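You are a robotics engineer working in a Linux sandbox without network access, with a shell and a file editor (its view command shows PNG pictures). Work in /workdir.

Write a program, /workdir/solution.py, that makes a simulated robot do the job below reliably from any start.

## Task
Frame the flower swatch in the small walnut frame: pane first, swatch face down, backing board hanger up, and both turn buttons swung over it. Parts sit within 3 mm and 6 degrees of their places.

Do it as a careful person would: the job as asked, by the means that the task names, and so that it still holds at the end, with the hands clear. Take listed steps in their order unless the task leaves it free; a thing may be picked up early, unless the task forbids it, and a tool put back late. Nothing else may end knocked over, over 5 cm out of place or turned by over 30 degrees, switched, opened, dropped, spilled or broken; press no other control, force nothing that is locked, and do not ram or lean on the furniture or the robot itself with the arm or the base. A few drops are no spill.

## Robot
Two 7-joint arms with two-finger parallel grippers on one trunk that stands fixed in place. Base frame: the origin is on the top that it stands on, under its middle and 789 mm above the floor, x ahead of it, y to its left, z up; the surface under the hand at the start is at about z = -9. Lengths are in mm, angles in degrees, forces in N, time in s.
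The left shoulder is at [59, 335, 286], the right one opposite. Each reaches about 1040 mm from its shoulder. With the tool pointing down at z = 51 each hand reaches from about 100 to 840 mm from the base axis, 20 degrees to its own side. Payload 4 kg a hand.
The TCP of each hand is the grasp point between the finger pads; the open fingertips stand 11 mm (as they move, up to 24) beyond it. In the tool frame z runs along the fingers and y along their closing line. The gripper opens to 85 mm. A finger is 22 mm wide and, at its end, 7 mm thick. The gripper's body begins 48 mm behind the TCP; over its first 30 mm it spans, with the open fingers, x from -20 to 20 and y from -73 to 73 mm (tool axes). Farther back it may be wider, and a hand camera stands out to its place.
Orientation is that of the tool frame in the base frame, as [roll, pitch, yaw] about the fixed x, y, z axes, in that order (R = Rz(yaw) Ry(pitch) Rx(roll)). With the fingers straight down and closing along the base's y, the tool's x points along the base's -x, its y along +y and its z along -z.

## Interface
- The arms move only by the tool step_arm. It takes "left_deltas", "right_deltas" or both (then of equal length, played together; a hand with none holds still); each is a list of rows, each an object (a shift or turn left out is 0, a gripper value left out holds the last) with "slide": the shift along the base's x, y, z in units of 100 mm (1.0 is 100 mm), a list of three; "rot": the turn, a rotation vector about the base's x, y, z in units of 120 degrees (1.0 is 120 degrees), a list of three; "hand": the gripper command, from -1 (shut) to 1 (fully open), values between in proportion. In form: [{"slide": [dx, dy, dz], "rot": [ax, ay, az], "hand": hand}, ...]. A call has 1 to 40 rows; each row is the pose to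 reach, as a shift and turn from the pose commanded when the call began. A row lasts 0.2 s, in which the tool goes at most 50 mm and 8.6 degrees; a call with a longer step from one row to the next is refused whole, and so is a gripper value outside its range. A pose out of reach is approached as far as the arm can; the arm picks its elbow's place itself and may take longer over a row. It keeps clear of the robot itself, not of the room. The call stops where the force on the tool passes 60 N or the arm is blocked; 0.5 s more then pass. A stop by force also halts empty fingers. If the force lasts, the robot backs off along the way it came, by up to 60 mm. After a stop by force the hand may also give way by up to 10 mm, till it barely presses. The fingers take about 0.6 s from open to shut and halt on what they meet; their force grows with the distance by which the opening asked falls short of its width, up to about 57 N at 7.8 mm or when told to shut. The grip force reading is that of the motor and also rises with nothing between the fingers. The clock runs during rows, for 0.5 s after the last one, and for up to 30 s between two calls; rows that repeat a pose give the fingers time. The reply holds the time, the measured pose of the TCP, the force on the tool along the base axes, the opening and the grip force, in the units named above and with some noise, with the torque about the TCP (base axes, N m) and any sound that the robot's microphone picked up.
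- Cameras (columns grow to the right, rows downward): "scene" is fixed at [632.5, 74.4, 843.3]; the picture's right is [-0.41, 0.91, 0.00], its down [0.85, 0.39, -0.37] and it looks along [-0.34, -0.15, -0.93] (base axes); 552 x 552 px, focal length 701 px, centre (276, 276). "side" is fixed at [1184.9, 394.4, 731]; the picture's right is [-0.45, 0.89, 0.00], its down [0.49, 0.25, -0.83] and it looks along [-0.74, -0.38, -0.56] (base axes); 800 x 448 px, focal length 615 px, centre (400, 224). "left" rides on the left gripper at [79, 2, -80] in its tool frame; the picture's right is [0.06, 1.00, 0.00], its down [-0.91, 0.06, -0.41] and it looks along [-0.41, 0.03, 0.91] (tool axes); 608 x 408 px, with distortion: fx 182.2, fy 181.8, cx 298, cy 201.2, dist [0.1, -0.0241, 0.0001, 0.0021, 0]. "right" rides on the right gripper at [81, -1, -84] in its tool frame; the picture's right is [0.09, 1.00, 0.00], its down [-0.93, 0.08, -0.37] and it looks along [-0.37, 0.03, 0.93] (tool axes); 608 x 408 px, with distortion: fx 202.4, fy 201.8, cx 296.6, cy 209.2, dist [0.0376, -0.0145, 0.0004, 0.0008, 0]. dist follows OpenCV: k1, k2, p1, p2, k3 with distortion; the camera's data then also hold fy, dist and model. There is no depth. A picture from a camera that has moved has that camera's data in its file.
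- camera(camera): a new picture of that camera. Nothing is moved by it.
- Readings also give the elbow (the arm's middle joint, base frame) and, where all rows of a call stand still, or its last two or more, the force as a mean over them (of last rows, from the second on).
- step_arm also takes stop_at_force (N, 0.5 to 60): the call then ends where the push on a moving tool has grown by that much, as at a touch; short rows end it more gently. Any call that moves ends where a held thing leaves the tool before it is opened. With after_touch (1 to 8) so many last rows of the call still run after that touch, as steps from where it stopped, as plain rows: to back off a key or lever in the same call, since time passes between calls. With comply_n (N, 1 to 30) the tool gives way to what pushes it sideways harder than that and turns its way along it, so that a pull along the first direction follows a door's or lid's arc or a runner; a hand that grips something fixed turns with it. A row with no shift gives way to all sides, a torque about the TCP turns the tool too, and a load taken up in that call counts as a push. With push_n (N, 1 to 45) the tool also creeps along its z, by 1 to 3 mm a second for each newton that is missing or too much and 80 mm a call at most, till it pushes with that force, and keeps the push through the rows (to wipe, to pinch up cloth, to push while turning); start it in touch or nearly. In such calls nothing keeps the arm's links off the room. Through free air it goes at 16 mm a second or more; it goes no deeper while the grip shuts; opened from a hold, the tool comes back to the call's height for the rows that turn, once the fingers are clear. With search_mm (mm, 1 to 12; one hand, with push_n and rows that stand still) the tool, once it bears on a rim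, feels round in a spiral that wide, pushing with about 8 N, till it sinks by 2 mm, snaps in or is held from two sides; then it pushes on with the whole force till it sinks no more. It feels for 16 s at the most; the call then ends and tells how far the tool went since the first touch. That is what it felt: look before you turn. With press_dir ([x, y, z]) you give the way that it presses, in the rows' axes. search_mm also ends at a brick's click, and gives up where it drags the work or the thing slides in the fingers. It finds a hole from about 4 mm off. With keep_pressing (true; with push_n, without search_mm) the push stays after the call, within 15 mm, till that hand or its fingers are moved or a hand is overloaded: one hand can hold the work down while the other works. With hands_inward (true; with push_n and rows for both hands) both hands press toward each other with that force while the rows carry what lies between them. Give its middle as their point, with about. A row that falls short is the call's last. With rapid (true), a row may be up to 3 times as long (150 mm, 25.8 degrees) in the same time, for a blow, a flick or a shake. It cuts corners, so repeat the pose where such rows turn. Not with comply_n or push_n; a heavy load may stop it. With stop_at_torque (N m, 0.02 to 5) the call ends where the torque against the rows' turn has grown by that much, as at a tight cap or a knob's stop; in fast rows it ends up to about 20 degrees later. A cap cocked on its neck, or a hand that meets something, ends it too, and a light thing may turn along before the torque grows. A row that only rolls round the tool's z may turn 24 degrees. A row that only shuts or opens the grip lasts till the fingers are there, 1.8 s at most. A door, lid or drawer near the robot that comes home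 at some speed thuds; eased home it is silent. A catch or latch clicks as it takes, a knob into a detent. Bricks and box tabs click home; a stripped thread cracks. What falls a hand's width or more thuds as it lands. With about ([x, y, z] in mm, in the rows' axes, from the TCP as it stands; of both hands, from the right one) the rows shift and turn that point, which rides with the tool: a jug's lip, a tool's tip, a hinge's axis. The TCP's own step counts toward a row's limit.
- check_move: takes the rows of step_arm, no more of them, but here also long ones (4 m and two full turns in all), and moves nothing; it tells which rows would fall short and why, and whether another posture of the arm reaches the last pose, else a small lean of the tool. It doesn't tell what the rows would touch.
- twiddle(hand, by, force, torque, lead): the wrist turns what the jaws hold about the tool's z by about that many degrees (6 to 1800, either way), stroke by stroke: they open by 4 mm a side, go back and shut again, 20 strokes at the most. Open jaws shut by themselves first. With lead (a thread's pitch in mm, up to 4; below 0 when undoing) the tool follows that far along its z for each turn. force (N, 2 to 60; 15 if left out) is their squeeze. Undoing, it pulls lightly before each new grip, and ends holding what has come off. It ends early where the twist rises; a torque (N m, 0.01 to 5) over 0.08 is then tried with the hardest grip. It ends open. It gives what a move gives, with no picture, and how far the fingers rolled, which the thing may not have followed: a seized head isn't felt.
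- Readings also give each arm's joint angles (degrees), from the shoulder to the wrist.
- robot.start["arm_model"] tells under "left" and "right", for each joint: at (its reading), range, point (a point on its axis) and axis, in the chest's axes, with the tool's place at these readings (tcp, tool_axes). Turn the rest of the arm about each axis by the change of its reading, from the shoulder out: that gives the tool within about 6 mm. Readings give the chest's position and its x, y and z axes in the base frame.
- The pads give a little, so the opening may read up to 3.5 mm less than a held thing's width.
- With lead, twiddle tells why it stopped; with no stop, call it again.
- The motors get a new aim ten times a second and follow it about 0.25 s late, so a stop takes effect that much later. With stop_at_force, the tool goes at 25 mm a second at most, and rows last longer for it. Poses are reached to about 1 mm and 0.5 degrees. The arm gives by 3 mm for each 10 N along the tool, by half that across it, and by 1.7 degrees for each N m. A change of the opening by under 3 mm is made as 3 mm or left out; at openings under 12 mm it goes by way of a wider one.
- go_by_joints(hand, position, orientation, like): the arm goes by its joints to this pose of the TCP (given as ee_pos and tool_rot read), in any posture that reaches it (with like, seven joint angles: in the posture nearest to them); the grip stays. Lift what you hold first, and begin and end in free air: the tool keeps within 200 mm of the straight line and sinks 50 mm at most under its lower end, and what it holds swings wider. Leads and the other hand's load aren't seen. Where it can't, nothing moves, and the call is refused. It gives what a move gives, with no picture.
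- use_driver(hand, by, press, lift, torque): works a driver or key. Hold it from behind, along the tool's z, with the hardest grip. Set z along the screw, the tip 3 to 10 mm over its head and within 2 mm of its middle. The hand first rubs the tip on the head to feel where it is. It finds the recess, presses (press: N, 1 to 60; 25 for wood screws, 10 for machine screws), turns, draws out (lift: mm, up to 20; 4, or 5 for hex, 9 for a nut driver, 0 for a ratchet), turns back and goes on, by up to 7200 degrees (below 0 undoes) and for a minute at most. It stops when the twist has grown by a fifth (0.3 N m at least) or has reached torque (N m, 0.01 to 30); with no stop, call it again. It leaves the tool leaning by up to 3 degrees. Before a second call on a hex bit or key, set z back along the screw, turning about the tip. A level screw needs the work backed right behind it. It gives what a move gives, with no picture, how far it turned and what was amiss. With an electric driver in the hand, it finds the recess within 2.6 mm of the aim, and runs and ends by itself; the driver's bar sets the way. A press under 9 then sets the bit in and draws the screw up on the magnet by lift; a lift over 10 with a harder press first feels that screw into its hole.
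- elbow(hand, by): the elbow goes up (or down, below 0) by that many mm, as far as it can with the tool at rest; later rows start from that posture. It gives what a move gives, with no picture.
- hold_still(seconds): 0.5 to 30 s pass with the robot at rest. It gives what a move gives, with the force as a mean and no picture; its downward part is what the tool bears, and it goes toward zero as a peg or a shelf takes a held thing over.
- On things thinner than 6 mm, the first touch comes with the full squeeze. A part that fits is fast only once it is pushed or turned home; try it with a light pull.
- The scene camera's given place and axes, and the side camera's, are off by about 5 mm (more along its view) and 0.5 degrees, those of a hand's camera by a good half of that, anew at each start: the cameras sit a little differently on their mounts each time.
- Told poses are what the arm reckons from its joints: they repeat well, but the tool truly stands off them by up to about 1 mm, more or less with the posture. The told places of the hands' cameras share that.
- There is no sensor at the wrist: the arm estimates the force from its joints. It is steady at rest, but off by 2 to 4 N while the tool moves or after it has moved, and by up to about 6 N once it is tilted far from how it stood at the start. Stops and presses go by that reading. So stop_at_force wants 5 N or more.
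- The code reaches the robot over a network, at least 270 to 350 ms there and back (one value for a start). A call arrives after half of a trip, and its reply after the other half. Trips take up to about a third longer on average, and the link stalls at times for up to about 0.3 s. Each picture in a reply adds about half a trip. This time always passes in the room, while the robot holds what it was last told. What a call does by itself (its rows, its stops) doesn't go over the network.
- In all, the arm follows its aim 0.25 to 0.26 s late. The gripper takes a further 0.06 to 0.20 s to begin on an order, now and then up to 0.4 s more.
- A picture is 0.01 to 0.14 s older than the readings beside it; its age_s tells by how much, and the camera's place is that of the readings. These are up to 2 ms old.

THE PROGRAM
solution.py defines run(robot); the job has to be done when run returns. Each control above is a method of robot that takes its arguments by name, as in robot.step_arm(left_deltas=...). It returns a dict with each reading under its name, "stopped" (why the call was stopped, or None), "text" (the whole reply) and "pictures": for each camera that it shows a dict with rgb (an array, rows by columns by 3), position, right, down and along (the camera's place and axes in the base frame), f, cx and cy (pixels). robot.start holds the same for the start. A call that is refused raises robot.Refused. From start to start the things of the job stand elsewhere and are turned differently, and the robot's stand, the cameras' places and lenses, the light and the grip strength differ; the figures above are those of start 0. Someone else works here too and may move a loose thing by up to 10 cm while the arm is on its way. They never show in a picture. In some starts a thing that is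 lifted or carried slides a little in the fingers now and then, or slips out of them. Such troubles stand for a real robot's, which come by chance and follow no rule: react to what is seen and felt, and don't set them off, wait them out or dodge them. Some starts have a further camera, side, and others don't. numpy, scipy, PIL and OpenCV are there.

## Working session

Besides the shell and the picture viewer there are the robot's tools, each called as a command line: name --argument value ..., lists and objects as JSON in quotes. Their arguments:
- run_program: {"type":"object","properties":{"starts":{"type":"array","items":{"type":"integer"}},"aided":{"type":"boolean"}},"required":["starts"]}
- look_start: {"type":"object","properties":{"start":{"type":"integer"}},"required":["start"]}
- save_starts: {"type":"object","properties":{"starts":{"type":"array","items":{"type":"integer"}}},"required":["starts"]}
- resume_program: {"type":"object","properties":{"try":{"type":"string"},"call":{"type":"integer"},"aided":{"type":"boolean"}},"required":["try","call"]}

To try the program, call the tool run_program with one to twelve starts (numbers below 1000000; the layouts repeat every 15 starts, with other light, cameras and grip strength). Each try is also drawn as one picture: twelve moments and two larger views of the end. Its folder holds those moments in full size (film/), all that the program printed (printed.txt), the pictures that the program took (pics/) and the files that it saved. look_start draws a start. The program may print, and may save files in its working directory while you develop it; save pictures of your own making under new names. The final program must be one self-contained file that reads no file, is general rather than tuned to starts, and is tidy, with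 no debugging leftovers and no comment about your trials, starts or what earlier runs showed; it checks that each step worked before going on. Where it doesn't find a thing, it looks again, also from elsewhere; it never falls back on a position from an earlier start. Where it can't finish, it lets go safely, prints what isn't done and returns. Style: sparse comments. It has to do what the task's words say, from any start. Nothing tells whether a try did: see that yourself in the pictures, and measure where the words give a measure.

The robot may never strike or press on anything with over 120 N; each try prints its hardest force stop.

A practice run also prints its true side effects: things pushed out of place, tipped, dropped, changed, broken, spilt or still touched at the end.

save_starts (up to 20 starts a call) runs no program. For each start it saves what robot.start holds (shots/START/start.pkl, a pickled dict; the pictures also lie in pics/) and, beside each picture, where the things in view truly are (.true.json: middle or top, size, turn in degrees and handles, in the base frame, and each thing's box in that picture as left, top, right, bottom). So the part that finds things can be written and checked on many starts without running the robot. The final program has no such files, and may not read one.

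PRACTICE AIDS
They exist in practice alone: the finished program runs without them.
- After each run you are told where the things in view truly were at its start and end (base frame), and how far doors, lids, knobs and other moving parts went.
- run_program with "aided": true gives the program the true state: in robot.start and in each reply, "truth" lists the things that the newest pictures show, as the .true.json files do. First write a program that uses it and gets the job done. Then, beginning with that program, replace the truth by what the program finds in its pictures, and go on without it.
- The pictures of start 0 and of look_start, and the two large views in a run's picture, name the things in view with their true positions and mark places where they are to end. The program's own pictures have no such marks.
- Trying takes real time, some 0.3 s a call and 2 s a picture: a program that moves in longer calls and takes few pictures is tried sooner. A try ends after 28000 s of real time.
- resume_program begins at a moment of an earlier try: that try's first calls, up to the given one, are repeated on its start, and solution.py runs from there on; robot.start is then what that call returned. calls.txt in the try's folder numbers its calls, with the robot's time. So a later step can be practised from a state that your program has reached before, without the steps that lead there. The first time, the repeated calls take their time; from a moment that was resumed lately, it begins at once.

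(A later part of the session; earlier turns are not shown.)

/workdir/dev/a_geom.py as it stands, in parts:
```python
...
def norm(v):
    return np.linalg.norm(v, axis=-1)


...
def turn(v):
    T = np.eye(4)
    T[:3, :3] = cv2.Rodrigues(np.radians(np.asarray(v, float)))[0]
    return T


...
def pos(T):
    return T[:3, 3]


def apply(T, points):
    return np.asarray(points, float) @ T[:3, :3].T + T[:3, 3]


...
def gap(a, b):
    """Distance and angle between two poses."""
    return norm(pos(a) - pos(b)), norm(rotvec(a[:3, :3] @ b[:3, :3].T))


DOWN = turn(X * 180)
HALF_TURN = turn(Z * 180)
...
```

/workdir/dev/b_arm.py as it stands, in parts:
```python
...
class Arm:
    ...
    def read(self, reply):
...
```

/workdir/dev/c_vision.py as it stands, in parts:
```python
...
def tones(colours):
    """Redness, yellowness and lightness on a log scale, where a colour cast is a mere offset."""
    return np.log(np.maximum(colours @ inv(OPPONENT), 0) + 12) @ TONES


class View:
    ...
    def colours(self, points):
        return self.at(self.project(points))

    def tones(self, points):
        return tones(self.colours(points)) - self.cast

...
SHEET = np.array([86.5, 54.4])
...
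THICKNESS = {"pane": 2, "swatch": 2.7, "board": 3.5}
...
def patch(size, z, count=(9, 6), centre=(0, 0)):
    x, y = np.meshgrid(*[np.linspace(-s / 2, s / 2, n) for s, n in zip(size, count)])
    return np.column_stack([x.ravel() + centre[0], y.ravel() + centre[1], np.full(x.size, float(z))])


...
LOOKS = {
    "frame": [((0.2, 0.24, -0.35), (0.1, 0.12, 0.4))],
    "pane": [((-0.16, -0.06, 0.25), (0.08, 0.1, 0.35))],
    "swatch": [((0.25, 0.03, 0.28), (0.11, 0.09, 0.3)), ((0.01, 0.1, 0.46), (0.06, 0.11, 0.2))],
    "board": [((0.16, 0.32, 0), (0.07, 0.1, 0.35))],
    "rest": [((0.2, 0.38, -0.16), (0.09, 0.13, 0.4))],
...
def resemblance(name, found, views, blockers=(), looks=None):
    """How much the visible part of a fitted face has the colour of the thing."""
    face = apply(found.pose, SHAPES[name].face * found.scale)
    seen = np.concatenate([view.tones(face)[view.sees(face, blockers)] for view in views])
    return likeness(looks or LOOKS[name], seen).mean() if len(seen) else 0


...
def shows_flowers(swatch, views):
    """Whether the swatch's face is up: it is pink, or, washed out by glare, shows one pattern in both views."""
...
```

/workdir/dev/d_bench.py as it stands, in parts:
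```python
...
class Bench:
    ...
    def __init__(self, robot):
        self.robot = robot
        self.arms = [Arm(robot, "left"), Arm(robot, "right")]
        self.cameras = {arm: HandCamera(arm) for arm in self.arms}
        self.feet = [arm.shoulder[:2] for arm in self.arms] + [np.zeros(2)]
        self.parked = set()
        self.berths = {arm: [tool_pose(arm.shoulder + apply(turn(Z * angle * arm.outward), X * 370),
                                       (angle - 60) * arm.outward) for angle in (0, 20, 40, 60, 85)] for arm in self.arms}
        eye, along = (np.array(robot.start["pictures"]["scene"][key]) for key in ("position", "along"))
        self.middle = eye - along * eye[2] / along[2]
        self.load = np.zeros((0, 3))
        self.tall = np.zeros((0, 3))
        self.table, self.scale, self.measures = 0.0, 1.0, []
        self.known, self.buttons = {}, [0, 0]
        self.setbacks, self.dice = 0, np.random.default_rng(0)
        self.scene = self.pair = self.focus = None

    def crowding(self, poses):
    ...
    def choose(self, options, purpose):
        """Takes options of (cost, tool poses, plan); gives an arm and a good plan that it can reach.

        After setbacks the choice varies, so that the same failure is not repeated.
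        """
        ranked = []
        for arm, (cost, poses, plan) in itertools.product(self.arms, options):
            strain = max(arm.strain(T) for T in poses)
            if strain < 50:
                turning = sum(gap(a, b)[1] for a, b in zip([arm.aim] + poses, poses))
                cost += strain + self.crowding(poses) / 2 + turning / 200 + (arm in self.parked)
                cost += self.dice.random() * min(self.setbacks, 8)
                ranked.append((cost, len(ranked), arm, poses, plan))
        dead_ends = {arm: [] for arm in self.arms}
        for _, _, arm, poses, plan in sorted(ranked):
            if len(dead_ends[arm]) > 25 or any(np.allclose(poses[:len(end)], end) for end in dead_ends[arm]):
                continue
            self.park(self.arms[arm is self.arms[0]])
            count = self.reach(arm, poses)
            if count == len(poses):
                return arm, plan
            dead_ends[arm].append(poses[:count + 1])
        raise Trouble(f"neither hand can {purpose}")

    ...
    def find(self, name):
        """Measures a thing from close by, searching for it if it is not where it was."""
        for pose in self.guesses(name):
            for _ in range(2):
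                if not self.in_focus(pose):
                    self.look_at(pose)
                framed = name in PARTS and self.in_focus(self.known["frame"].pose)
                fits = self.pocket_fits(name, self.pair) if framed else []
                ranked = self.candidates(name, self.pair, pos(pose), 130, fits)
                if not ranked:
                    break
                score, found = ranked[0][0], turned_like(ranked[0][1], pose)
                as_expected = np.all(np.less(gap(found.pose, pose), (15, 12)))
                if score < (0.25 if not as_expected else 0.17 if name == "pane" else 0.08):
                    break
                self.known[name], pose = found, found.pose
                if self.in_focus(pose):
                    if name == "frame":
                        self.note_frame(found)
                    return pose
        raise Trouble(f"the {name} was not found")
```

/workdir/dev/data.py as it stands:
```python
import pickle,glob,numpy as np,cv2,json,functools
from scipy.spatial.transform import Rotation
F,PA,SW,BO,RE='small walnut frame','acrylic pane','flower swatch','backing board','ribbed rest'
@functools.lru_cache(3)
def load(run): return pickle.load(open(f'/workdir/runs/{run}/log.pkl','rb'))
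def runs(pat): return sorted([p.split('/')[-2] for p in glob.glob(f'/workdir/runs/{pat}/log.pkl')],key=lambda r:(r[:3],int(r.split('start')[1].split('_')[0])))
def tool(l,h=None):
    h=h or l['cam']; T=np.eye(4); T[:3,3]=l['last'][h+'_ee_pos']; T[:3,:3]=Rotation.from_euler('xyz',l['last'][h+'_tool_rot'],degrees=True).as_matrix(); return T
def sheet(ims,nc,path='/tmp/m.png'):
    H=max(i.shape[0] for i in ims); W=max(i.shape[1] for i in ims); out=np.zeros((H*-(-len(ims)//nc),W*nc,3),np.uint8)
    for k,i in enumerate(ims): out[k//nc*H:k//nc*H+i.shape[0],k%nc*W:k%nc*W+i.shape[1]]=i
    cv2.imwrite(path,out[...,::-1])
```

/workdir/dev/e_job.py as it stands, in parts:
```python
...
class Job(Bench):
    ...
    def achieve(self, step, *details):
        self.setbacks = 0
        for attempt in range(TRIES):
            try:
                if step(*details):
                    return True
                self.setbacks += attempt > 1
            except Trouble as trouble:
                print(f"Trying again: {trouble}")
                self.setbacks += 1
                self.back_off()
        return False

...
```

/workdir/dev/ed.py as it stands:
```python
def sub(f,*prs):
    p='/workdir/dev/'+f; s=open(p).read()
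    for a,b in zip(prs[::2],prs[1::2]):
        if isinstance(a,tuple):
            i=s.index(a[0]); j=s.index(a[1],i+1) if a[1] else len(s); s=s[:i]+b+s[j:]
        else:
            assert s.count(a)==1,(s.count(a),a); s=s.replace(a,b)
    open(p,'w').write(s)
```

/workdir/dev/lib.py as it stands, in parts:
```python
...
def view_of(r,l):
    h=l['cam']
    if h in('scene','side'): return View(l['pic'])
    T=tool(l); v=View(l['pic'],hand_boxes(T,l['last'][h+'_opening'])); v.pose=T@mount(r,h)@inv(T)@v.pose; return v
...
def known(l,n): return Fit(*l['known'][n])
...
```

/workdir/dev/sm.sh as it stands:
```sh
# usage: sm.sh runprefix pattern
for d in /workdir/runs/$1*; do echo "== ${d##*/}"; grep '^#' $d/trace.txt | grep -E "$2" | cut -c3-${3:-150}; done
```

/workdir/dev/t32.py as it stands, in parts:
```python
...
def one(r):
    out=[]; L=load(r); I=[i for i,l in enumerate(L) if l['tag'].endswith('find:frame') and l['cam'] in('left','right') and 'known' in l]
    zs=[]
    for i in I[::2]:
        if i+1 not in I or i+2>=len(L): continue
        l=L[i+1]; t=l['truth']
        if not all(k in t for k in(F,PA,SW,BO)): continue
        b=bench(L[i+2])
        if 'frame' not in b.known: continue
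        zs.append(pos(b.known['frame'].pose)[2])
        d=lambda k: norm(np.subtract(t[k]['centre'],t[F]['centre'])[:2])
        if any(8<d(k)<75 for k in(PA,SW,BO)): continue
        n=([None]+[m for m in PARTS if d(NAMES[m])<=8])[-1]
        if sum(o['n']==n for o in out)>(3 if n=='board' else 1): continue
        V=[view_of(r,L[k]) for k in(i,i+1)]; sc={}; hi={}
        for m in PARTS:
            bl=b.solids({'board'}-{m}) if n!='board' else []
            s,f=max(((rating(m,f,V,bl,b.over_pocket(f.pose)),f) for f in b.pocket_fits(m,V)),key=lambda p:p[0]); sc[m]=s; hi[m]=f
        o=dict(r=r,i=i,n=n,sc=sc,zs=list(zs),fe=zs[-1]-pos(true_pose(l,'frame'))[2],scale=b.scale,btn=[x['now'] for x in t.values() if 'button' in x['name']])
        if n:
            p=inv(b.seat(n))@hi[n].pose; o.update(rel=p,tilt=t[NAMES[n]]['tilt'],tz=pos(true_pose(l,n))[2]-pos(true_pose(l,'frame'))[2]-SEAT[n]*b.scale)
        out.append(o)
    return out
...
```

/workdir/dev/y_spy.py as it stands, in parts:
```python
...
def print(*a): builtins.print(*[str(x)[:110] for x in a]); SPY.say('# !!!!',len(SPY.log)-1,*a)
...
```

run_program --starts '[122,127,128,129,130,131,132,133,135,136]' --aided true

```text
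start 122: the program ran to its end; ended at 788 s after 424 calls; force stops 0; side effects: none; picture: runs/022_start122/film.png
truly, at the start (base frame, mm): small walnut frame middle [385.0, -15.0, 7.0], turned 39.0 degrees; acrylic pane middle [494.0, -95.0, 18.0], turned -48.0 degrees; flower swatch middle [341.0, -183.0, 19.0], turned 120.0 degrees; backing board middle [358.0, -21.0, 22.0], turned -19.0 degrees; right turn button middle [421.0, 27.0, 19.0], turned to 0.0 degrees (shut 90.0, open 0.0); left turn button middle [350.0, -57.0, 19.0], turned to 0.0 degrees (shut 90.0, open 0.0); ribbed rest middle [419.0, -137.0, 9.0], turned 30.0 degrees; small canvas middle [202.0, 159.0, 8.0], turned 34.0 degrees; teal dotted cotton middle [203.0, 160.0, 0.0], its own corners [[165.0, -31.0, 0.0], [390.0, 120.0, 0.0], [240.0, 346.0, 0.0], [15.0, 195.0, 1.0]], 100% lying open
truly, at the end (base frame, mm): small walnut frame middle [385.0, -16.0, 7.0], turned 39.0 degrees; acrylic pane middle [385.0, -16.0, 5.0], turned -142.0 degrees; flower swatch middle [408.0, -142.0, 19.0], turned 120.0 degrees; backing board middle [251.0, -92.0, 7.0], turned -19.0 degrees; sponge middle [196.0, 437.0, 16.0]; small canvas middle [202.0, 159.0, 8.0], turned 34.0 degrees; teal dotted cotton middle [203.0, 160.0, 0.0], its own corners [[165.0, -31.0, 0.0], [390.0, 120.0, 0.0], [240.0, 346.0, 0.0], [15.0, 195.0, 1.0]], 100% lying open; right turn button middle [421.0, 26.0, 19.0], turned to 0.0 degrees (shut 90.0, open 0.0); ribbed rest middle [418.0, -137.0, 9.0], turned 31.0 degrees
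truly, parts that move: right turn button turns from 90 (shut) to 0 (open) degrees: 0 at the start, 0 to 0 on the way, 0 at the end; left turn button turns from 90 (shut) to 0 (open) degrees: 0 at the start, 0 to 0 on the way, 0 at the end
Trying again: dropped drop_in:pane
Trying again: a pose was out of reach
Trying again: a pose was out of reach
Trying again: a pose was out of reach
Trying again: a pose was out of reach
Trying again: a pose was out of reach
Trying again: stopped in row 12 (left hand): the held thing left the tool; the commanded pose is now the measu
Trying again: the fingers met something on the way down
Trying again: the fingers met something on the way down
Trying again: the fingers met something on the way down
Trying again: the fingers met something on the way down
Trying again: the fingers met something on the way down
Trying again: the fingers met something on the way down
Trying again: the fingers met something on the way down
Trying again: the fingers met something on the way down
Trying again: the fingers met something on the way down
Trying again: the fingers met something on the way down
Not done: seating the swatch, seating the board, swinging both buttons over the board

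start 127: the program ran to its end; ended at 544 s after 285 calls; force stops 0; side effects: none; picture: runs/022_start127/film.png
truly, at the start (base frame, mm): small walnut frame middle [424.0, 17.0, 3.0], turned -105.0 degrees; acrylic pane middle [602.0, 111.0, 12.0], turned -28.0 degrees; flower swatch middle [525.0, -36.0, 13.0], turned 153.0 degrees; backing board middle [554.0, 125.0, 18.0], turned 139.0 degrees; right turn button middle [420.0, -36.0, 14.0], turned to 0.0 degrees (shut 90.0, open 0.0); left turn button middle [428.0, 70.0, 14.0], turned to 0.0 degrees (shut 90.0, open 0.0); ribbed rest middle [562.0, 37.0, 4.0], turned 63.0 degrees; small canvas middle [251.0, 196.0, 5.0], turned 61.0 degrees; teal dotted cotton middle [251.0, 197.0, -3.0], its own corners [[304.0, 10.0, -3.0], [436.0, 245.0, -3.0], [201.0, 380.0, -3.0], [68.0, 144.0, -3.0]], 100% lying open
truly, at the end (base frame, mm): small walnut frame middle [423.0, 19.0, 3.0], turned -104.0 degrees; acrylic pane middle [422.0, 19.0, 1.0], turned -105.0 degrees; flower swatch middle [422.0, 19.0, 4.0], turned 76.0 degrees; backing board middle [423.0, 18.0, 12.0], turned 76.0 degrees; small canvas middle [251.0, 196.0, 5.0], turned 61.0 degrees; teal dotted cotton middle [251.0, 197.0, -3.0], its own corners [[304.0, 10.0, -3.0], [436.0, 245.0, -3.0], [201.0, 380.0, -3.0], [68.0, 144.0, -3.0]], 100% lying open; left turn button middle [433.0, 60.0, 14.0], turned to 89.3 degrees (shut 90.0, open 0.0); sponge middle [116.0, 447.0, 13.0]; ribbed rest middle [561.0, 33.0, 4.0], turned 63.0 degrees; right turn button middle [412.0, -22.0, 14.0], turned to 89.8 degrees (shut 90.0, open 0.0)
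truly, parts that move: right turn button turns from 90 (shut) to 0 (open) degrees: 0 at the start, 0 to 89.8 on the way, 89.8 at the end; left turn button turns from 90 (shut) to 0 (open) degrees: 0 at the start, 0 to 89.3 on the way, 89.3 at the end
Trying again: dropped drop_in:pane
Trying again: dropped lay_in
Trying again: the swatch is not between the fingers
The swatch is framed.

start 128: the program ran to its end; ended at 429 s after 230 calls; force stops 0; side effects: none; picture: runs/022_start128/film.png
truly, at the start (base frame, mm): small walnut frame middle [365.0, 25.0, 6.0], turned 36.0 degrees; acrylic pane middle [561.0, -2.0, 18.0], turned -58.0 degrees; flower swatch middle [416.0, -90.0, 18.0], turned 122.0 degrees; backing board middle [295.0, 14.0, 19.0], turned -92.0 degrees; right turn button middle [402.0, 64.0, 17.0], turned to 0.0 degrees (shut 90.0, open 0.0); pen pot middle [280.0, -212.0, 48.0], turned 171.0 degrees; small canvas middle [246.0, 189.0, 8.0], turned 42.0 degrees; ribbed rest middle [486.0, -46.0, 8.0], turned 32.0 degrees; teal dotted cotton middle [246.0, 190.0, 0.0], its own corners [[236.0, -4.0, 0.0], [437.0, 178.0, 0.0], [256.0, 380.0, 0.0], [56.0, 199.0, 0.0]], 100% lying open; left turn button middle [329.0, -14.0, 17.0], turned to 0.0 degrees (shut 90.0, open 0.0)
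truly, at the end (base frame, mm): small walnut frame middle [364.0, 27.0, 6.0], turned 36.0 degrees; acrylic pane middle [364.0, 28.0, 4.0], turned -145.0 degrees; flower swatch middle [364.0, 28.0, 7.0], turned 36.0 degrees; backing board middle [365.0, 28.0, 15.0], turned -144.0 degrees; small canvas middle [246.0, 189.0, 8.0], turned 42.0 degrees; teal dotted cotton middle [246.0, 190.0, 0.0], its own corners [[236.0, -4.0, 0.0], [437.0, 178.0, 0.0], [256.0, 380.0, 0.0], [56.0, 199.0, 0.0]], 100% lying open; pen pot middle [280.0, -212.0, 48.0], turned 171.0 degrees; right turn button middle [398.0, 52.0, 17.0], turned to 89.6 degrees (shut 90.0, open 0.0); sponge middle [144.0, 429.0, 15.0]; left turn button middle [330.0, 2.0, 17.0], turned to 89.0 degrees (shut 90.0, open 0.0)
truly, parts that move: right turn button turns from 90 (shut) to 0 (open) degrees: 0 at the start, 0 to 89.7 on the way, 89.6 at the end; left turn button turns from 90 (shut) to 0 (open) degrees: 0 at the start, 0 to 89 on the way, 89 at the end
Trying again: dropped lay_in
The swatch is framed.

start 129: the program ran to its end; ended at 887 s after 418 calls; force stops 0; side effects: none; picture: runs/022_start129/film.png
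truly, at the start (base frame, mm): small walnut frame middle [250.0, -216.0, 1.0], turned 10.0 degrees; acrylic pane middle [459.0, -295.0, 12.0], turned -67.0 degrees; flower swatch middle [284.0, -325.0, 12.0], turned 100.0 degrees; backing board middle [199.0, -377.0, 1.0], turned -96.0 degrees; glue bottle middle [439.0, -120.0, 82.0], turned 114.0 degrees; ribbed rest middle [373.0, -309.0, 2.0], turned 10.0 degrees; right turn button middle [302.0, -196.0, 13.0], turned to 0.0 degrees (shut 90.0, open 0.0); small canvas middle [277.0, 17.0, 3.0], turned 14.0 degrees; teal dotted cotton middle [277.0, 17.0, -6.0], its own corners [[177.0, -149.0, -6.0], [440.0, -84.0, -6.0], [376.0, 180.0, -6.0], [114.0, 114.0, -5.0]], 100% lying open; left turn button middle [198.0, -235.0, 13.0], turned to 0.0 degrees (shut 90.0, open 0.0)
truly, at the end (base frame, mm): small walnut frame middle [251.0, -190.0, 1.0], turned 3.0 degrees; acrylic pane middle [252.0, -190.0, -1.0], turned 3.0 degrees; flower swatch middle [252.0, -189.0, 2.0], turned 3.0 degrees; backing board middle [251.0, -191.0, 11.0], turned 3.0 degrees; sponge middle [305.0, 234.0, 10.0]
truly, parts that move: right turn button turns from 90 (shut) to 0 (open) degrees: 0 at the start, 0 to 89.1 on the way, 89.1 at the end; left turn button turns from 90 (shut) to 0 (open) degrees: 0 at the start, 0 to 87.5 on the way, 87.5 at the end
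Trying again: dropped drop_in:pane
Trying again: the pane was not found
Trying again: dropped lay_in
Trying again: the swatch does not sit in the hand as it was taken
Trying again: the swatch does not sit in the hand as it was taken
Trying again: the swatch does not sit in the hand as it was taken
Trying again: the swatch does not sit in the hand as it was taken
The swatch is framed.

start 130: the program ran to its end; ended at 477 s after 239 calls; force stops 0; side effects: none; picture: runs/022_start130/film.png
truly, at the start (base frame, mm): small walnut frame middle [341.0, -26.0, 5.0], turned 33.0 degrees; acrylic pane middle [466.0, -104.0, 15.0], turned 118.0 degrees; flower swatch middle [308.0, -184.0, 15.0], turned 117.0 degrees; backing board middle [431.0, -151.0, 22.0], turned 47.0 degrees; right turn button middle [382.0, 13.0, 17.0], turned to 0.0 degrees (shut 90.0, open 0.0); ribbed rest middle [386.0, -144.0, 6.0], turned 27.0 degrees; left turn button middle [301.0, -65.0, 17.0], turned to 0.0 degrees (shut 90.0, open 0.0)
truly, at the end (base frame, mm): small walnut frame middle [340.0, -28.0, 5.0], turned 34.0 degrees; acrylic pane middle [341.0, -27.0, 4.0], turned -146.0 degrees; flower swatch middle [340.0, -29.0, 6.0], turned -146.0 degrees; backing board middle [340.0, -29.0, 15.0], turned 35.0 degrees; small canvas middle [189.0, 157.0, 6.0], turned 35.0 degrees; teal dotted cotton middle [189.0, 157.0, -1.0], its own corners [[154.0, -34.0, -1.0], [377.0, 120.0, -1.0], [225.0, 344.0, -1.0], [2.0, 191.0, -1.0]], 100% lying open; sponge middle [127.0, 440.0, 15.0]; ribbed rest middle [385.0, -145.0, 6.0], turned 27.0 degrees; right turn button middle [377.0, -3.0, 17.0], turned to 89.5 degrees (shut 90.0, open 0.0)
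truly, parts that move: right turn button turns from 90 (shut) to 0 (open) degrees: 0 at the start, 0 to 89.5 on the way, 89.5 at the end; left turn button turns from 90 (shut) to 0 (open) degrees: 0 at the start, 0 to 89 on the way, 89 at the end
Trying again: dropped lay_in
The swatch is framed.

start 131: the program ran to its end; ended at 1347 s after 676 calls; force stops 0; side effects: none; picture: runs/022_start131/film.png
truly, at the start (base frame, mm): small walnut frame middle [389.0, 51.0, 5.0], turned 53.0 degrees; acrylic pane middle [503.0, -55.0, 17.0], turned -57.0 degrees; flower swatch middle [361.0, -154.0, 17.0], turned 126.0 degrees; backing board middle [407.0, 19.0, 18.0], turned -104.0 degrees; right turn button middle [411.0, 97.0, 16.0], turned to 0.0 degrees (shut 90.0, open 0.0); left turn button middle [367.0, 5.0, 16.0], turned to 0.0 degrees (shut 90.0, open 0.0); small canvas middle [229.0, 187.0, 8.0], turned 40.0 degrees; teal dotted cotton middle [229.0, 187.0, -1.0], its own corners [[211.0, -6.0, -1.0], [420.0, 166.0, -1.0], [249.0, 377.0, -1.0], [40.0, 205.0, 0.0]], 100% lying open; ribbed rest middle [430.0, -103.0, 7.0], turned 36.0 degrees; pen pot middle [229.0, -254.0, 48.0], turned -73.0 degrees
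truly, at the end (base frame, mm): small walnut frame middle [389.0, 50.0, 5.0], turned 53.0 degrees; acrylic pane middle [390.0, 50.0, 4.0], turned 52.0 degrees; flower swatch middle [396.0, 26.0, 41.0], turned -129.0 degrees; backing board middle [291.0, -64.0, 6.0], turned -104.0 degrees; sponge middle [171.0, 467.0, 15.0]; pen pot middle [229.0, -254.0, 48.0], turned -73.0 degrees; small canvas middle [229.0, 187.0, 8.0], turned 40.0 degrees; teal dotted cotton middle [229.0, 187.0, -1.0], its own corners [[211.0, -6.0, -1.0], [420.0, 166.0, -1.0], [249.0, 377.0, -1.0], [40.0, 205.0, 0.0]], 100% lying open
truly, parts that move: right turn button turns from 90 (shut) to 0 (open) degrees: 0 at the start, 0 to 0 on the way, 0 at the end; left turn button turns from 90 (shut) to 0 (open) degrees: 0 at the start, 0 to 0 on the way, -0 at the end
Trying again: the fingers did not close on the pane
Trying again: stopped in row 3 (right hand): the held thing left the tool; the commanded pose is now the measu
Trying again: dropped lay_in
Trying again: the swatch was not found
Trying again: the swatch was not found
Trying again: the swatch was not found
Trying again: the swatch was not found
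Trying again: the swatch was not found
Trying again: the swatch was not found
Trying again: the swatch was not found
Trying again: the swatch was not found
Trying again: the swatch was not found
Trying again: the swatch was not found
Trying again: the swatch was not found
Trying again: the swatch was not found
Trying again: the swatch was not found
Trying again: the swatch was not found
Trying again: the swatch was not found
Not done: seating the swatch, seating the board, swinging both buttons over the board

start 132: the program ran to its end; ended at 733 s after 365 calls; force stops 0; side effects: none; picture: runs/022_start132/film.png
truly, at the start (base frame, mm): small walnut frame middle [357.0, -200.0, -3.0], turned 12.0 degrees; acrylic pane middle [420.0, -307.0, 8.0], turned -88.0 degrees; flower swatch middle [231.0, -334.0, 9.0], turned 98.0 degrees; backing board middle [294.0, -170.0, 11.0], turned 93.0 degrees; right turn button middle [407.0, -179.0, 8.0], turned to 0.0 degrees (shut 90.0, open 0.0); ribbed rest middle [325.0, -322.0, -1.0], turned 8.0 degrees; small canvas middle [260.0, 18.0, -1.0], turned 14.0 degrees; teal dotted cotton middle [260.0, 19.0, -10.0], its own corners [[158.0, -146.0, -10.0], [421.0, -84.0, -10.0], [360.0, 180.0, -10.0], [97.0, 118.0, -9.0]], 100% lying open; left turn button middle [307.0, -221.0, 8.0], turned to -0.0 degrees (shut 90.0, open 0.0)
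truly, at the end (base frame, mm): small walnut frame middle [334.0, -180.0, -3.0], turned 14.0 degrees; acrylic pane middle [334.0, -180.0, -5.0], turned -166.0 degrees; flower swatch middle [334.0, -180.0, -2.0], turned -166.0 degrees; backing board middle [333.0, -180.0, 6.0], turned 14.0 degrees; sponge middle [298.0, 302.0, 6.0]; ribbed rest middle [324.0, -348.0, -1.0], turned 5.0 degrees
truly, parts that move: right turn button turns from 90 (shut) to 0 (open) degrees: 0 at the start, 0 to 89.9 on the way, 89.9 at the end; left turn button turns from 90 (shut) to 0 (open) degrees: -0 at the start, -0 to 88 on the way, 88 at the end
Trying again: dropped drop_in:pane
Trying again: dropped lay_in
Trying again: the swatch is not between the fingers
Trying again: the swatch is not between the fingers
Trying again: the swatch is not between the fingers
Trying again: the swatch does not sit in the hand as it was taken
The swatch is framed.

start 133: the program ran to its end; ended at 457 s after 221 calls; force stops 0; side effects: none; picture: runs/022_start133/film.png
truly, at the start (base frame, mm): small walnut frame middle [308.0, -204.0, 5.0], turned -22.0 degrees; acrylic pane middle [362.0, -340.0, 15.0], turned -111.0 degrees; flower swatch middle [189.0, -321.0, 15.0], turned 84.0 degrees; backing board middle [312.0, -285.0, 20.0], turned -38.0 degrees; right turn button middle [357.0, -213.0, 15.0], turned to 0.0 degrees (shut 90.0, open 0.0); small canvas middle [283.0, 20.0, 6.0], turned 6.0 degrees; teal dotted cotton middle [284.0, 20.0, -1.0], its own corners [[161.0, -130.0, -1.0], [430.0, -103.0, -1.0], [405.0, 167.0, -1.0], [136.0, 140.0, -1.0]], 100% lying open; left turn button middle [258.0, -194.0, 15.0], turned to 0.0 degrees (shut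 90.0, open 0.0); ribbed rest middle [276.0, -331.0, 6.0], turned -6.0 degrees
truly, at the end (base frame, mm): small walnut frame middle [309.0, -203.0, 5.0], turned -20.0 degrees; acrylic pane middle [310.0, -202.0, 3.0], turned 161.0 degrees; flower swatch middle [310.0, -202.0, 5.0], turned -19.0 degrees; backing board middle [310.0, -202.0, 13.0], turned -20.0 degrees; sponge middle [392.0, 222.0, 15.0]; ribbed rest middle [276.0, -331.0, 6.0], turned -6.0 degrees; small canvas middle [283.0, 20.0, 6.0], turned 6.0 degrees; right turn button middle [346.0, -216.0, 15.0], turned to 90.5 degrees (shut 90.0, open 0.0)
truly, parts that move: right turn button turns from 90 (shut) to 0 (open) degrees: 0 at the start, 0 to 90.5 on the way, 90.5 at the end; left turn button turns from 90 (shut) to 0 (open) degrees: 0 at the start, 0 to 88.1 on the way, 88.1 at the end
Trying again: dropped lay_in
The swatch is framed.

start 135: the program ran to its end; ended at 412 s after 223 calls; force stops 0; side effects: none; picture: runs/022_start135/film.png
truly, at the start (base frame, mm): small walnut frame middle [413.0, 30.0, -2.0], turned -134.0 degrees; acrylic pane middle [581.0, -33.0, 7.0], turned -33.0 degrees; flower swatch middle [440.0, -157.0, 8.0], turned 131.0 degrees; backing board middle [582.0, -38.0, 15.0], turned 75.0 degrees; left turn button middle [443.0, 75.0, 9.0], turned to 0.0 degrees (shut 90.0, open 0.0); pen pot middle [278.0, -240.0, 40.0], turned 163.0 degrees; right turn button middle [384.0, -14.0, 9.0], turned to 0.0 degrees (shut 90.0, open 0.0); ribbed rest middle [508.0, -98.0, -1.0], turned 41.0 degrees; small canvas middle [277.0, 166.0, 0.0], turned 48.0 degrees; teal dotted cotton middle [277.0, 167.0, -9.0], its own corners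 [[287.0, -27.0, -9.0], [469.0, 173.0, -9.0], [269.0, 357.0, -9.0], [87.0, 157.0, -8.0]], 100% lying open
truly, at the end (base frame, mm): small walnut frame middle [413.0, 30.0, -2.0], turned -134.0 degrees; acrylic pane middle [446.0, -49.0, -8.0], turned 43.0 degrees; flower swatch middle [440.0, -157.0, 8.0], turned 131.0 degrees; backing board middle [338.0, -95.0, -2.0], turned 74.0 degrees; pen pot middle [278.0, -240.0, 40.0], turned 163.0 degrees; small canvas middle [277.0, 166.0, 0.0], turned 48.0 degrees; teal dotted cotton middle [277.0, 167.0, -9.0], its own corners [[287.0, -27.0, -9.0], [469.0, 173.0, -9.0], [269.0, 357.0, -9.0], [87.0, 157.0, -8.0]], 100% lying open; sponge middle [188.0, 390.0, 7.0]; left turn button middle [443.0, 75.0, 9.0], turned to 0.0 degrees (shut 90.0, open 0.0); right turn button middle [384.0, -14.0, 9.0], turned to 0.0 degrees (shut 90.0, open 0.0)
truly, parts that move: left turn button turns from 90 (shut) to 0 (open) degrees: 0 at the start, 0 to 0 on the way, 0 at the end; right turn button turns from 90 (shut) to 0 (open) degrees: 0 at the start, 0 to 0 on the way, 0 at the end
Trying again: dropped drop_in:pane
Trying again: neither hand can take the pane
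Trying again: neither hand can take the pane
Trying again: neither hand can take the pane
Trying again: neither hand can take the pane
Trying again: neither hand can take the pane
Trying again: neither hand can take the pane
Trying again: neither hand can take the pane
Trying again: neither hand can take the pane
Trying again: neither hand can take the pane
Trying again: neither hand can take the pane
Trying again: neither hand can take the pane
Trying again: neither hand can take the pane
Trying again: neither hand can take the pane
Trying again: neither hand can take the pane
Not done: seating the pane, seating the swatch, seating the board, swinging both buttons over the board

start 136: the program ran to its end; ended at 634 s after 324 calls; force stops 0; side effects: none; picture: runs/022_start136/film.png
truly, at the start (base frame, mm): small walnut frame middle [399.0, -21.0, 1.0], turned -127.0 degrees; acrylic pane middle [553.0, -7.0, 11.0], turned -25.0 degrees; flower swatch middle [456.0, -144.0, 12.0], turned 146.0 degrees; backing board middle [346.0, 70.0, 2.0], turned 46.0 degrees; pen pot middle [285.0, -262.0, 44.0], turned -125.0 degrees; ribbed rest middle [502.0, -76.0, 2.0], turned 56.0 degrees; right turn button middle [375.0, -70.0, 13.0], turned to 0.0 degrees (shut 90.0, open 0.0); left turn button middle [423.0, 28.0, 13.0], turned to 0.0 degrees (shut 90.0, open 0.0); small canvas middle [259.0, 178.0, 3.0], turned 52.0 degrees; teal dotted cotton middle [259.0, 179.0, -5.0], its own corners [[283.0, -14.0, -5.0], [449.0, 199.0, -5.0], [237.0, 368.0, -5.0], [70.0, 155.0, -5.0]], 100% lying open
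truly, at the end (base frame, mm): small walnut frame middle [401.0, -22.0, 1.0], turned -125.0 degrees; acrylic pane middle [402.0, -22.0, 0.0], turned 55.0 degrees; flower swatch middle [402.0, -22.0, 2.0], turned -125.0 degrees; backing board middle [402.0, -21.0, 11.0], turned -126.0 degrees; pen pot middle [285.0, -262.0, 44.0], turned -125.0 degrees; small canvas middle [259.0, 178.0, 3.0], turned 52.0 degrees; teal dotted cotton middle [259.0, 179.0, -5.0], its own corners [[283.0, -14.0, -5.0], [449.0, 199.0, -5.0], [237.0, 368.0, -5.0], [70.0, 155.0, -5.0]], 100% lying open; right turn button middle [376.0, -57.0, 13.0], turned to 89.3 degrees (shut 90.0, open 0.0); ribbed rest middle [502.0, -77.0, 2.0], turned 56.0 degrees; sponge middle [130.0, 443.0, 11.0]; left turn button middle [426.0, 14.0, 13.0], turned to 89.6 degrees (shut 90.0, open 0.0)
truly, parts that move: right turn button turns from 90 (shut) to 0 (open) degrees: 0 at the start, 0 to 89.3 on the way, 89.3 at the end; left turn button turns from 90 (shut) to 0 (open) degrees: 0 at the start, 0 to 89.6 on the way, 89.6 at the end
Trying again: dropped lay_in
Trying again: the swatch does not sit in the hand as it was taken
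Trying again: the swatch is not between the fingers
Trying again: stopped in row 6 (right hand): the held thing left the tool; the commanded pose is now the measu
The swatch is framed.
```

```bash
cd /workdir/dev && cl(){ sed 's/ \[ *[-0-9]* [ 0-9-]*\]$//' | cut -c1-${1:-150}; }; echo 122; grep -B2 -m2 "out of reach$" ../runs/022_start122/trace.txt | cl 330; grep -B5 -m1 "met something" ../runs/022_start122/trace.txt | cl 200; sh sm.sh 022_start122 'find:swatch|refresh_rest|take:sw|scoop_up' 100 | sed -n '2,20p'
```

```text
122
   approach:swatch l 2 t 222.9 [430.6, 334.9, 285.8] F [0.0, 1.1, -0.5] o 21.1 0.0
   approach:swatch l 27 t 228.7 [318.5, -191.2, 71.3] F [0.7, 0.4, 0.5] o 21.1 0.0 [ 79  60  -3  65  37  75 -38] left hand out of reach, approached as far as the arm can: row 25 (row 25: the arm would meet the other arm; short by 14.0 mm and 1.0 degrees)
# !!!! 31 Trying again: a pose was out of reach
--
   approach:swatch l 2 t 255.8 [293.7, -216.5, 105.3] F [-0.8, -0.5, -1.5] o 20.8 0.0
   approach:swatch l 16 t 259.2 [308.1, -203.5, 71.2] F [0.1, -0.9, -0.6] o 20.8 0.1 [ 80  59   0  64  32  73 -40] left hand out of reach, approached as far as the arm can: row 13 (row 13: the arm would meet the other arm; short by 2.0 mm and 5.0 degrees)
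# !!!! 35 Trying again: a pose was out of reach
   approach:swatch l 2 t 440.6 [430.9, 335.2, 285.8] F [0.6, -1.2, -0.7] o 14.9 0.0
   approach:swatch l 27 t 447.5 [367.4, -165.3, 52.9] F [0.5, -1.1, -0.1] o 14.9 0.0
   pic 59 left scoop_up:swatch/approach:swatch
# 59 approach:swatch left
   scoop_up:swatch l 12 t 451.5 [367.6, -165.0, 45.7] F [2.2, -0.8, 0.1] o 14.9 0.0 [ 63  79 -48  61  88 106 -55] left hand out of reach, approached as far as the arm can: row 7 (row 7: the arm would 
# !!!! 59 Trying again: the fingers met something on the way down
17 refresh_rest sup0.80 err[ 3.3  0.3 -0. ] yaw0.6 tilt0.0/0
24 refresh_rest sup0.83 err[ 3.1  0.3 -1.9] yaw-0.3 tilt0.0/0
31 find:swatch sup0.99 s1.011 err[0.4 0.7 0. ] yaw-0.3 tilt0.1/0
31 refresh_rest sup0.78 err[3.  0.4 0.1] yaw-0.5 tilt0.0/0
35 find:swatch sup1.00 s1.010 err[ 0.7  0.7 -0.2] yaw-0.4 tilt0.1/0
35 refresh_rest sup0.85 err[ 2.8  0.3 -0. ] yaw-0.5 tilt0.0/0
39 find:swatch sup1.00 s1.008 err[0.8 0.7 0.1] yaw-0.4 tilt0.2/0
39 refresh_rest sup0.86 err[2.6 0.3 0.3] yaw-0.5 tilt0.0/0
43 find:swatch sup0.99 s1.010 err[ 0.5  0.6 -0.1] yaw-0.4 tilt0.1/0
43 refresh_rest sup0.87 err[2.5 0.2 0. ] yaw-0.4 tilt0.0/0
47 find:swatch sup1.00 s1.009 err[0.6 0.6 0.1] yaw-0.4 tilt0.1/0
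47 refresh_rest sup0.90 err[2.4 0.1 0.3] yaw-0.4 tilt0.0/0
51 find:swatch sup0.99 s1.005 err[-0.4  1.2  0.8] yaw-0.5 tilt0.5/0
51 refresh_rest sup0.93 err[2.3 1.5 0.9] yaw-0.5 tilt0.0/0
52 scoop_up:swatch 35 1 5.2 0.0 0 left
58 find:swatch sup0.96 s1.010 err[-0.1  0.3  0.5] yaw0.1 tilt0.6/0
58 refresh_rest sup0.71 err[3.1 0.1 0.7] yaw-0.4 tilt0.0/0
63 find:swatch sup0.90 s1.003 err[0.1 0.4 1.7] yaw0.0 tilt2.6/0
63 refresh_rest sup0.61 err[2.9 0.3 1.8] yaw-0.5 tilt0.0/0
```

```bash
cd /workdir/dev && T=../runs/022_start122/trace.txt; grep "out of reach, appr" $T | sed 's/F \[[^]]*\]//; s/left hand out of reach, approached as far as the arm can//' | cut -c1-200 | awk 'NR<=8 || NR%3==0'; sed -n '/^# 31 refresh_rest/,/^# !!!! 31/p' $T | cut -c1-210 | head -14; sed -n '/^# 58 refresh_rest/,/^# !!!! 59/p' $T | cut -c1-170 | head -9
```

```text
   approach:swatch l 27 t 228.7 [318.5, -191.2, 71.3]  o 21.1 0.0 [ 79  60  -3  65  37  75 -38] : row 25 (row 25: the arm would meet the other arm; short by 14.0 mm and 1.0 degrees)
   back_off l 5 t 231.2 [318.9, -190.7, 72.1]  o 33.3 0.1 [ 79  60  -3  65  37  75 -38] : row 1 (row 1: the arm would meet the other arm; short by 4.0 mm and 0.0 degrees)
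   back_off l 5 t 233.7 [318.9, -190.7, 72.0]  o 45.2 0.1 [ 79  60  -3  65  37  75 -38] : row 1 (row 1: the arm would meet the other arm; short by 5.0 mm and 0.0 degrees)
   approach:swatch l 16 t 259.2 [308.1, -203.5, 71.2]  o 20.8 0.1 [ 80  59   0  64  32  73 -40] : row 13 (row 13: the arm would meet the other arm; short by 2.0 mm and 5.0 degrees)
   approach:swatch l 16 t 288.0 [308.1, -202.9, 70.6]  o 20.5 0.1 [ 82  59   4  63  29  72 -38] : row 13 (row 13: the arm would meet the other arm; short by 2.0 mm and 5.0 degrees)
   back_off l 5 t 290.7 [308.2, -202.8, 76.9]  o 32.3 0.1 [ 81  59   1  63  31  73 -39] : row 2 (row 2: the arm would meet the other arm; short by 9.0 mm and 0.0 degrees)
   back_off l 5 t 294.3 [307.9, -203.0, 102.7]  o 44.6 0.0 [ 78  57  -5  62  35  77 -40] : row 4 (row 4: the arm would meet the other arm; short by 5.0 mm and 0.0 degrees)
   approach:swatch l 16 t 318.6 [307.5, -203.1, 70.4]  o 20.8 0.0 [ 79  59  -2  63  33  74 -41] : row 13 (row 13: the arm would meet the other arm; short by 2.0 mm and 5.0 degrees)
   approach:swatch l 16 t 347.2 [307.8, -203.1, 70.5]  o 20.8 0.0 [ 81  59   1  64  31  72 -39] : row 13 (row 13: the arm would meet the other arm; short by 2.0 mm and 5.0 degrees)
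   scoop_up:swatch l 12 t 522.2 [367.1, -165.3, 47.2]  o 14.5 0.1 [ 71  72 -26  62  71  94 -52] : row 6 (row 6: the arm would meet the robot's body; short by 3.0 mm and 0.0 degrees)
   scoop_up:swatch l 12 t 636.9 [368.1, -165.4, 44.4]  o 13.9 0.1 [ 66  76 -38  61  80 100 -54] : row 8 (row 8: the arm would meet the robot's body; short by 4.0 mm and 0.0 degrees)
   scoop_up:swatch l 12 t 745.0 [367.9, -165.0, 46.4]  o 13.5 0.1 [ 68  74 -32  61  76  97 -54] : row 6 (row 6: the arm would meet the robot's body; short by 3.0 mm and 0.0 degrees)
# 31 refresh_rest sup0.78 err[3.  0.4 0.1] yaw-0.5 tilt0.0/0
    r 14 t 219.5 [405.8, -461.8, 285.5] F [0.1, 0.3, 0.2] o 85.1 0.1 [-153  -21 -110   98  -21   76   87]
   check_move l 20 left hand would fall short: row 7, 8, 9, 10 (row 7: the arm would meet the other arm; short by 50.0 mm and 4.0 degrees; another posture of the arm reaches the last pose)
   check_move l 19 left hand would fall short: row 6, 7, 8, 9 (row 6: the arm would meet the other arm; short by 17.0 mm and 1.0 degrees; another posture of the arm reaches the last pose)
   check_move l 19 left hand would fall short: row 9 (row 9: the arm would meet the other arm; short by 44.0 mm and 0.0 degrees; another posture of the arm reaches the last pose)
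   check_move l 35 left hand would fall short: row 9, 10, 11, 12, 13, 14, 15, 16, 17 (row 9: the arm would meet the other arm; short by 50.0 mm and 14.0 degrees; another posture of the arm reaches the last pose
   check_move l 18 every row is in reach
   approach:swatch l 2 t 222.9 [430.6, 334.9, 285.8] F [0.0, 1.1, -0.5] o 21.1 0.0 [-8 10 -9 99  2 70 59]
   approach:swatch l 27 t 228.7 [318.5, -191.2, 71.3] F [0.7, 0.4, 0.5] o 21.1 0.0 [ 79  60  -3  65  37  75 -38] left hand out of reach, approached as far as the arm can: row 25 (row 25: the arm would meet the 
# !!!! 31 Trying again: a pose was out of reach
# 58 refresh_rest sup0.71 err[3.1 0.1 0.7] yaw-0.4 tilt0.0/0
    r 27 t 438.4 [405.7, -461.8, 285.9] F [0.6, 0.7, 0.6] o 85.1 0.0 [-158  -17 -121   98  -15   73   81]
   check_move l 19 every row is in reach
   approach:swatch l 2 t 440.6 [430.9, 335.2, 285.8] F [0.6, -1.2, -0.7] o 14.9 0.0 [-14  11 -15  99   3  71  58]
   approach:swatch l 27 t 447.5 [367.4, -165.3, 52.9] F [0.5, -1.1, -0.1] o 14.9 0.0 [ 75  70 -17  62  63  90 -50]
   pic 59 left scoop_up:swatch/approach:swatch
# 59 approach:swatch left
   scoop_up:swatch l 12 t 451.5 [367.6, -165.0, 45.7] F [2.2, -0.8, 0.1] o 14.9 0.0 [ 63  79 -48  61  88 106 -55] left hand out of reach, approached as far as the arm can
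# !!!! 59 Trying again: the fingers met something on the way down
```

```bash
cd /workdir/dev && python3 - <<'EOF'
from ed import sub
sub('d_bench.py',
'''        self.setbacks, self.dice = 0, np.random.default_rng(0)
        self.scene = self.pair = self.focus = None
''','''        self.setbacks, self.dice = [], np.random.default_rng(0)
        self.scene = self.pair = self.focus = None
        self.choice = self.arms[0], self.arms[0].pose
''',
'''                cost += self.dice.random() * min(self.setbacks, 8)
''','''                cost += self.dice.random() * min(len(self.setbacks), 3)
                cost += sum(0.5 + 4 * close(poses[0], T, 40, 30) for other, T in self.setbacks if other is arm)
''',
'''                return arm, plan
''','''                self.choice = arm, poses[0]
                return arm, plan
''',
'After setbacks the choice varies, so that the same failure is not repeated.','Choices like those that led to setbacks are avoided.',
'as_expected = np.all(np.less(gap(found.pose, pose), (15, 12)))','as_expected = close(found.pose, pose, 15, 12)')
sub('a_geom.py','DOWN = turn(X * 180)','''def close(a, b, distance, angle):
    return norm(pos(a) - pos(b)) < distance and gap(a, b)[1] < angle


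DOWN = turn(X * 180)''')
sub('e_job.py','        self.setbacks = 0\n','        self.setbacks = []\n','self.setbacks += attempt > 1','self.setbacks += [self.choice] * (attempt > 1)','self.setbacks += 1','self.setbacks.append(self.choice)',
'the fingers met something on the way down','the fingers were stopped on the way down')
EOF
for s in 127 128 129 130 132 133 136; do echo == $s; sed -n '/INJECT lay_in/,/find:board/p' ../runs/022_start$s/trace.txt | grep '^#' | grep -E 'INJ|find:sw|take:sw|scoop_up|in_hand|!!|nudge|lay_in' | sed 's/^# //; s/:swatch//; s/ s[01]\.[0-9]* / /; s/Trying again: //; s/ w5.*sq/ sq/; s/yaw[-0-9.]* //' | cut -c1-75; done
```

```text
== 127
INJECT lay_in 0.86
!!!! 34 dropped lay_in
40 find sup0.99 err[-0.1  0.8  0.3] tilt1.1/180 REL [-8.5 19.4  7.9] 22.5 1
43 scoop_up 44 1 3.5 -0.0 0 left
!!!! 43 the swatch is not between the fingers
47 find sup0.98 err[-0.   0.5  0.2] tilt0.3/180
50 scoop_up 35 1 5.4 -0.0 0 left
51 lay_in
53 find sup0.86 err[-0.4  0.4  0.5] tilt0.3/180 REL [-0.4  0.4  0.7] -0.0 0
== 128
INJECT lay_in 0.56
!!!! 27 dropped lay_in
33 find sup0.98 err[ 0.2 -0.4  0.6] tilt4.7/176
36 scoop_up 53 1 7.5 -12.0 0 left
INJECT slide 10
37 lay_in
39 find sup0.80 err[0.4 0.3 1.7] tilt2.4/180 REL [0.7 0.3 1.6] 0.3 2.4
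== 129
INJECT lay_in 0.37
!!!! 36 dropped lay_in
40 find sup0.97 err[-0.2 -0.6 -0. ] tilt0.5/180
43 scoop_up 53 1 6.9 16.5 -15 right
INJECT slide 11
44 lay_in
46 find sup0.93 err[-0.5 -0.1  0.6] tilt2.1/0 REL [2.4 2.7 9.1] 6.3 2.1
47 take cost9.0 lean25 floorTrue sq0.3 [10.   0.   4.6]
!!!! 48 the swatch does not sit in the hand as it was taken
50 find sup0.92 err[ 0.3 -0.4  0.1] tilt2.0/0 REL [2.7 2.3 8.6] 6.5 2.0
54 take cost9.0 lean25 floorTrue sq0.6 [-10.    0.    4.6]
!!!! 55 the swatch does not sit in the hand as it was taken
57 find sup0.87 err[0.6 0.  1.6] tilt2.1/0 REL [ 3.1  1.9 10.1] 6.3 2.1
58 take cost9.0 lean25 floorTrue sq0.9 [-10.    0.    4.6]
!!!! 59 the swatch does not sit in the hand as it was taken
61 find sup0.92 err[ 0.3 -0.3  1. ] tilt1.7/0 REL [2.9 0.6 9.4] 6.5 1.7
62 take cost9.0 lean25 floorTrue sq1.2 [-10.    0.    4.6]
!!!! 63 the swatch does not sit in the hand as it was taken
65 find sup0.91 err[0.2 0.3 0.2] tilt0.2/0 REL [ 3.7 -0.   8.6] 6.2 0.2
66 take cost9.0 lean25 floorTrue sq1.2 [-10.    0.    4.6]
67 in_hand err[-2.3  0.3  1.2] tilt1.2/0
71 find sup0.97 err[-1.  1. -0.] tilt0.4/0
72 scoop_up 35 1 5.5 -0.0 -15 right
73 lay_in
75 find sup0.82 err[-0.7 -1.3  1.1] tilt1.8/180 REL [ 0.8 -0.1  1.4] 0.3 1.
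== 130
INJECT lay_in 0.98
!!!! 27 dropped lay_in
33 find sup0.94 err[ 0.  -0.5  1.6] tilt1.4/180 REL [  7.1 -23.5   8.7] 20.
36 scoop_up 44 1 3.2 0.0 0 right
37 lay_in
39 find sup0.90 err[0.3 1.1 1.1] tilt3.7/175 REL [ 4.3 -0.5  4.6] 0.3 3.7
39 nudge
41 find sup0.85 err[-0.   0.2  1.2] tilt1.6/180 REL [-0.3 -0.3  0.6] -0.7 1
== 132
INJECT lay_in 0.84
!!!! 34 dropped lay_in
41 find sup0.97 err[ 0.5 -0.6  1.4] tilt2.1/179 REL [-13.5  12.8  11.1] 29.
!!!! 44 the swatch is not between the fingers
46 find sup0.96 err[0.8 0.9 0.2] tilt1.2/178 REL [-12.8  13.4   9.8] 29.5 1
!!!! 49 the swatch is not between the fingers
51 find sup0.98 err[1.1 0.3 0.4] tilt2.3/179 REL [-12.7  14.   10.1] 29.7 2
54 scoop_up 44 1 4.7 -0.0 0 right
INJECT slide 10
!!!! 54 the swatch is not between the fingers
58 find sup0.98 err[0.5 0.2 0.4] tilt18.1/162
61 take cost2.9 lean12 floorFalse sq0.3 [-2.   0.  -2.5]
!!!! 62 the swatch does not sit in the hand as it was taken
66 find sup0.97 err[ 1.1 -0.3  1.2] tilt16.3/163
69 take cost3.2 lean25 floorFalse sq0.6 [ 4.   0.  -1.7]
70 in_hand err[1.4 0.2 0.1] tilt1.6/178
71 in_hand err[ 1.6  0.1 -0.5] tilt0.4/180
73 find sup0.80 err[ 0.4 -0.9  0.6] tilt1.5/180 REL [0.3 0.  1. ] 0.1 1.5
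== 133
INJECT lay_in 0.78
!!!! 27 dropped lay_in
34 find sup0.96 err[ 0.3  0.4 -0.6] tilt7.4/8
35 scoop_up 44 -1 3.5 -20.9 0 right
36 lay_in
38 find sup0.91 err[0.5 0.5 0.1] tilt0.5/180 REL [-0.1  0.4  0.8] -0.1 0.5
== 136
INJECT lay_in 0.86
!!!! 20 dropped lay_in
26 find sup0.99 err[-0.4 -0.5 -0.3] tilt0.5/1 REL [-4.7 19.1  7.6] 15.0 0.5
27 take cost4.8 lean0 floorFalse sq0.3 [20.   0.  -4.7]
!!!! 28 the swatch does not sit in the hand as it was taken
30 find sup0.97 err[ 0.4 -0.2  0.7] tilt1.1/1 REL [-5.9 19.1  8.3] 14.4 1.1
!!!! 31 the swatch is not between the fingers
35 find sup0.93 err[-0.6 -0.   0.8] tilt1.6/0
36 scoop_up 35 1 7.5 0.0 0 right
INJECT slide 11
!!!! 36 stopped in row 6 (right hand): the held thing left the tool; the co
```

```bash
cd /workdir/dev && python3 - <<'EOF'
exec(open('lib.py').read())
r='022_start129'; L=load(r); f=known(L[43],'swatch')
for I in((39,40),(41,42)):
    V=[view_of(r,L[i]) for i in I]
    grid = apply(f.pose, patch((SHEET - 18) * f.scale, THICKNESS["swatch"], (69, 37))).reshape(37, 69, 3)
    g=[v.colours(grid)[...,0] for v in V]; d=[ndimage.gaussian_filter(x,1.2)-ndimage.gaussian_filter(x,3) for x in g]
    print(shows_flowers(f,V),[round(float(resemblance('swatch',f,V,looks=[k])),2) for k in LOOKS['swatch']],np.mean(d[0]*d[1]),[np.median(v.tones(grid),(0,1)) for v in V])
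ims=[L[41]['pic']['rgb']]
A=load('022_start131'); i=[k for k,l in enumerate(A) if l['truth'][SW]['centre'][2]>38 and 'find:frame' in l['tag']][0]; ims+=[A[i]['pic']['rgb'],A[i+1]['pic']['rgb']]; print(i,A[i]['truth'][SW])
B=load('022_start135'); ims.append([l for l in B if l['tag'].endswith('find:pane')][-1]['pic']['rgb'])
sheet([im[:330,60:560] for im in ims],2)
EOF
```

```text
False [0.44, 0.84] 0.045254502 [array([0.03, 0.12, 0.36], dtype=float32), array([0.02, 0.11, 0.24], dtype=float32)]
False [0.43, 0.9] 0.061643057 [array([0.04, 0.14, 0.35], dtype=float32), array([0.04, 0.14, 0.37], dtype=float32)]
36 {'name': 'flower swatch', 'centre': [396.0, 26.0, 41.0], 'size': [80.0, 51.0, 3.0], 'yaw': -129.0, 'tilt': 90, 'foot_top_z': [5.0, 76.0]}
```

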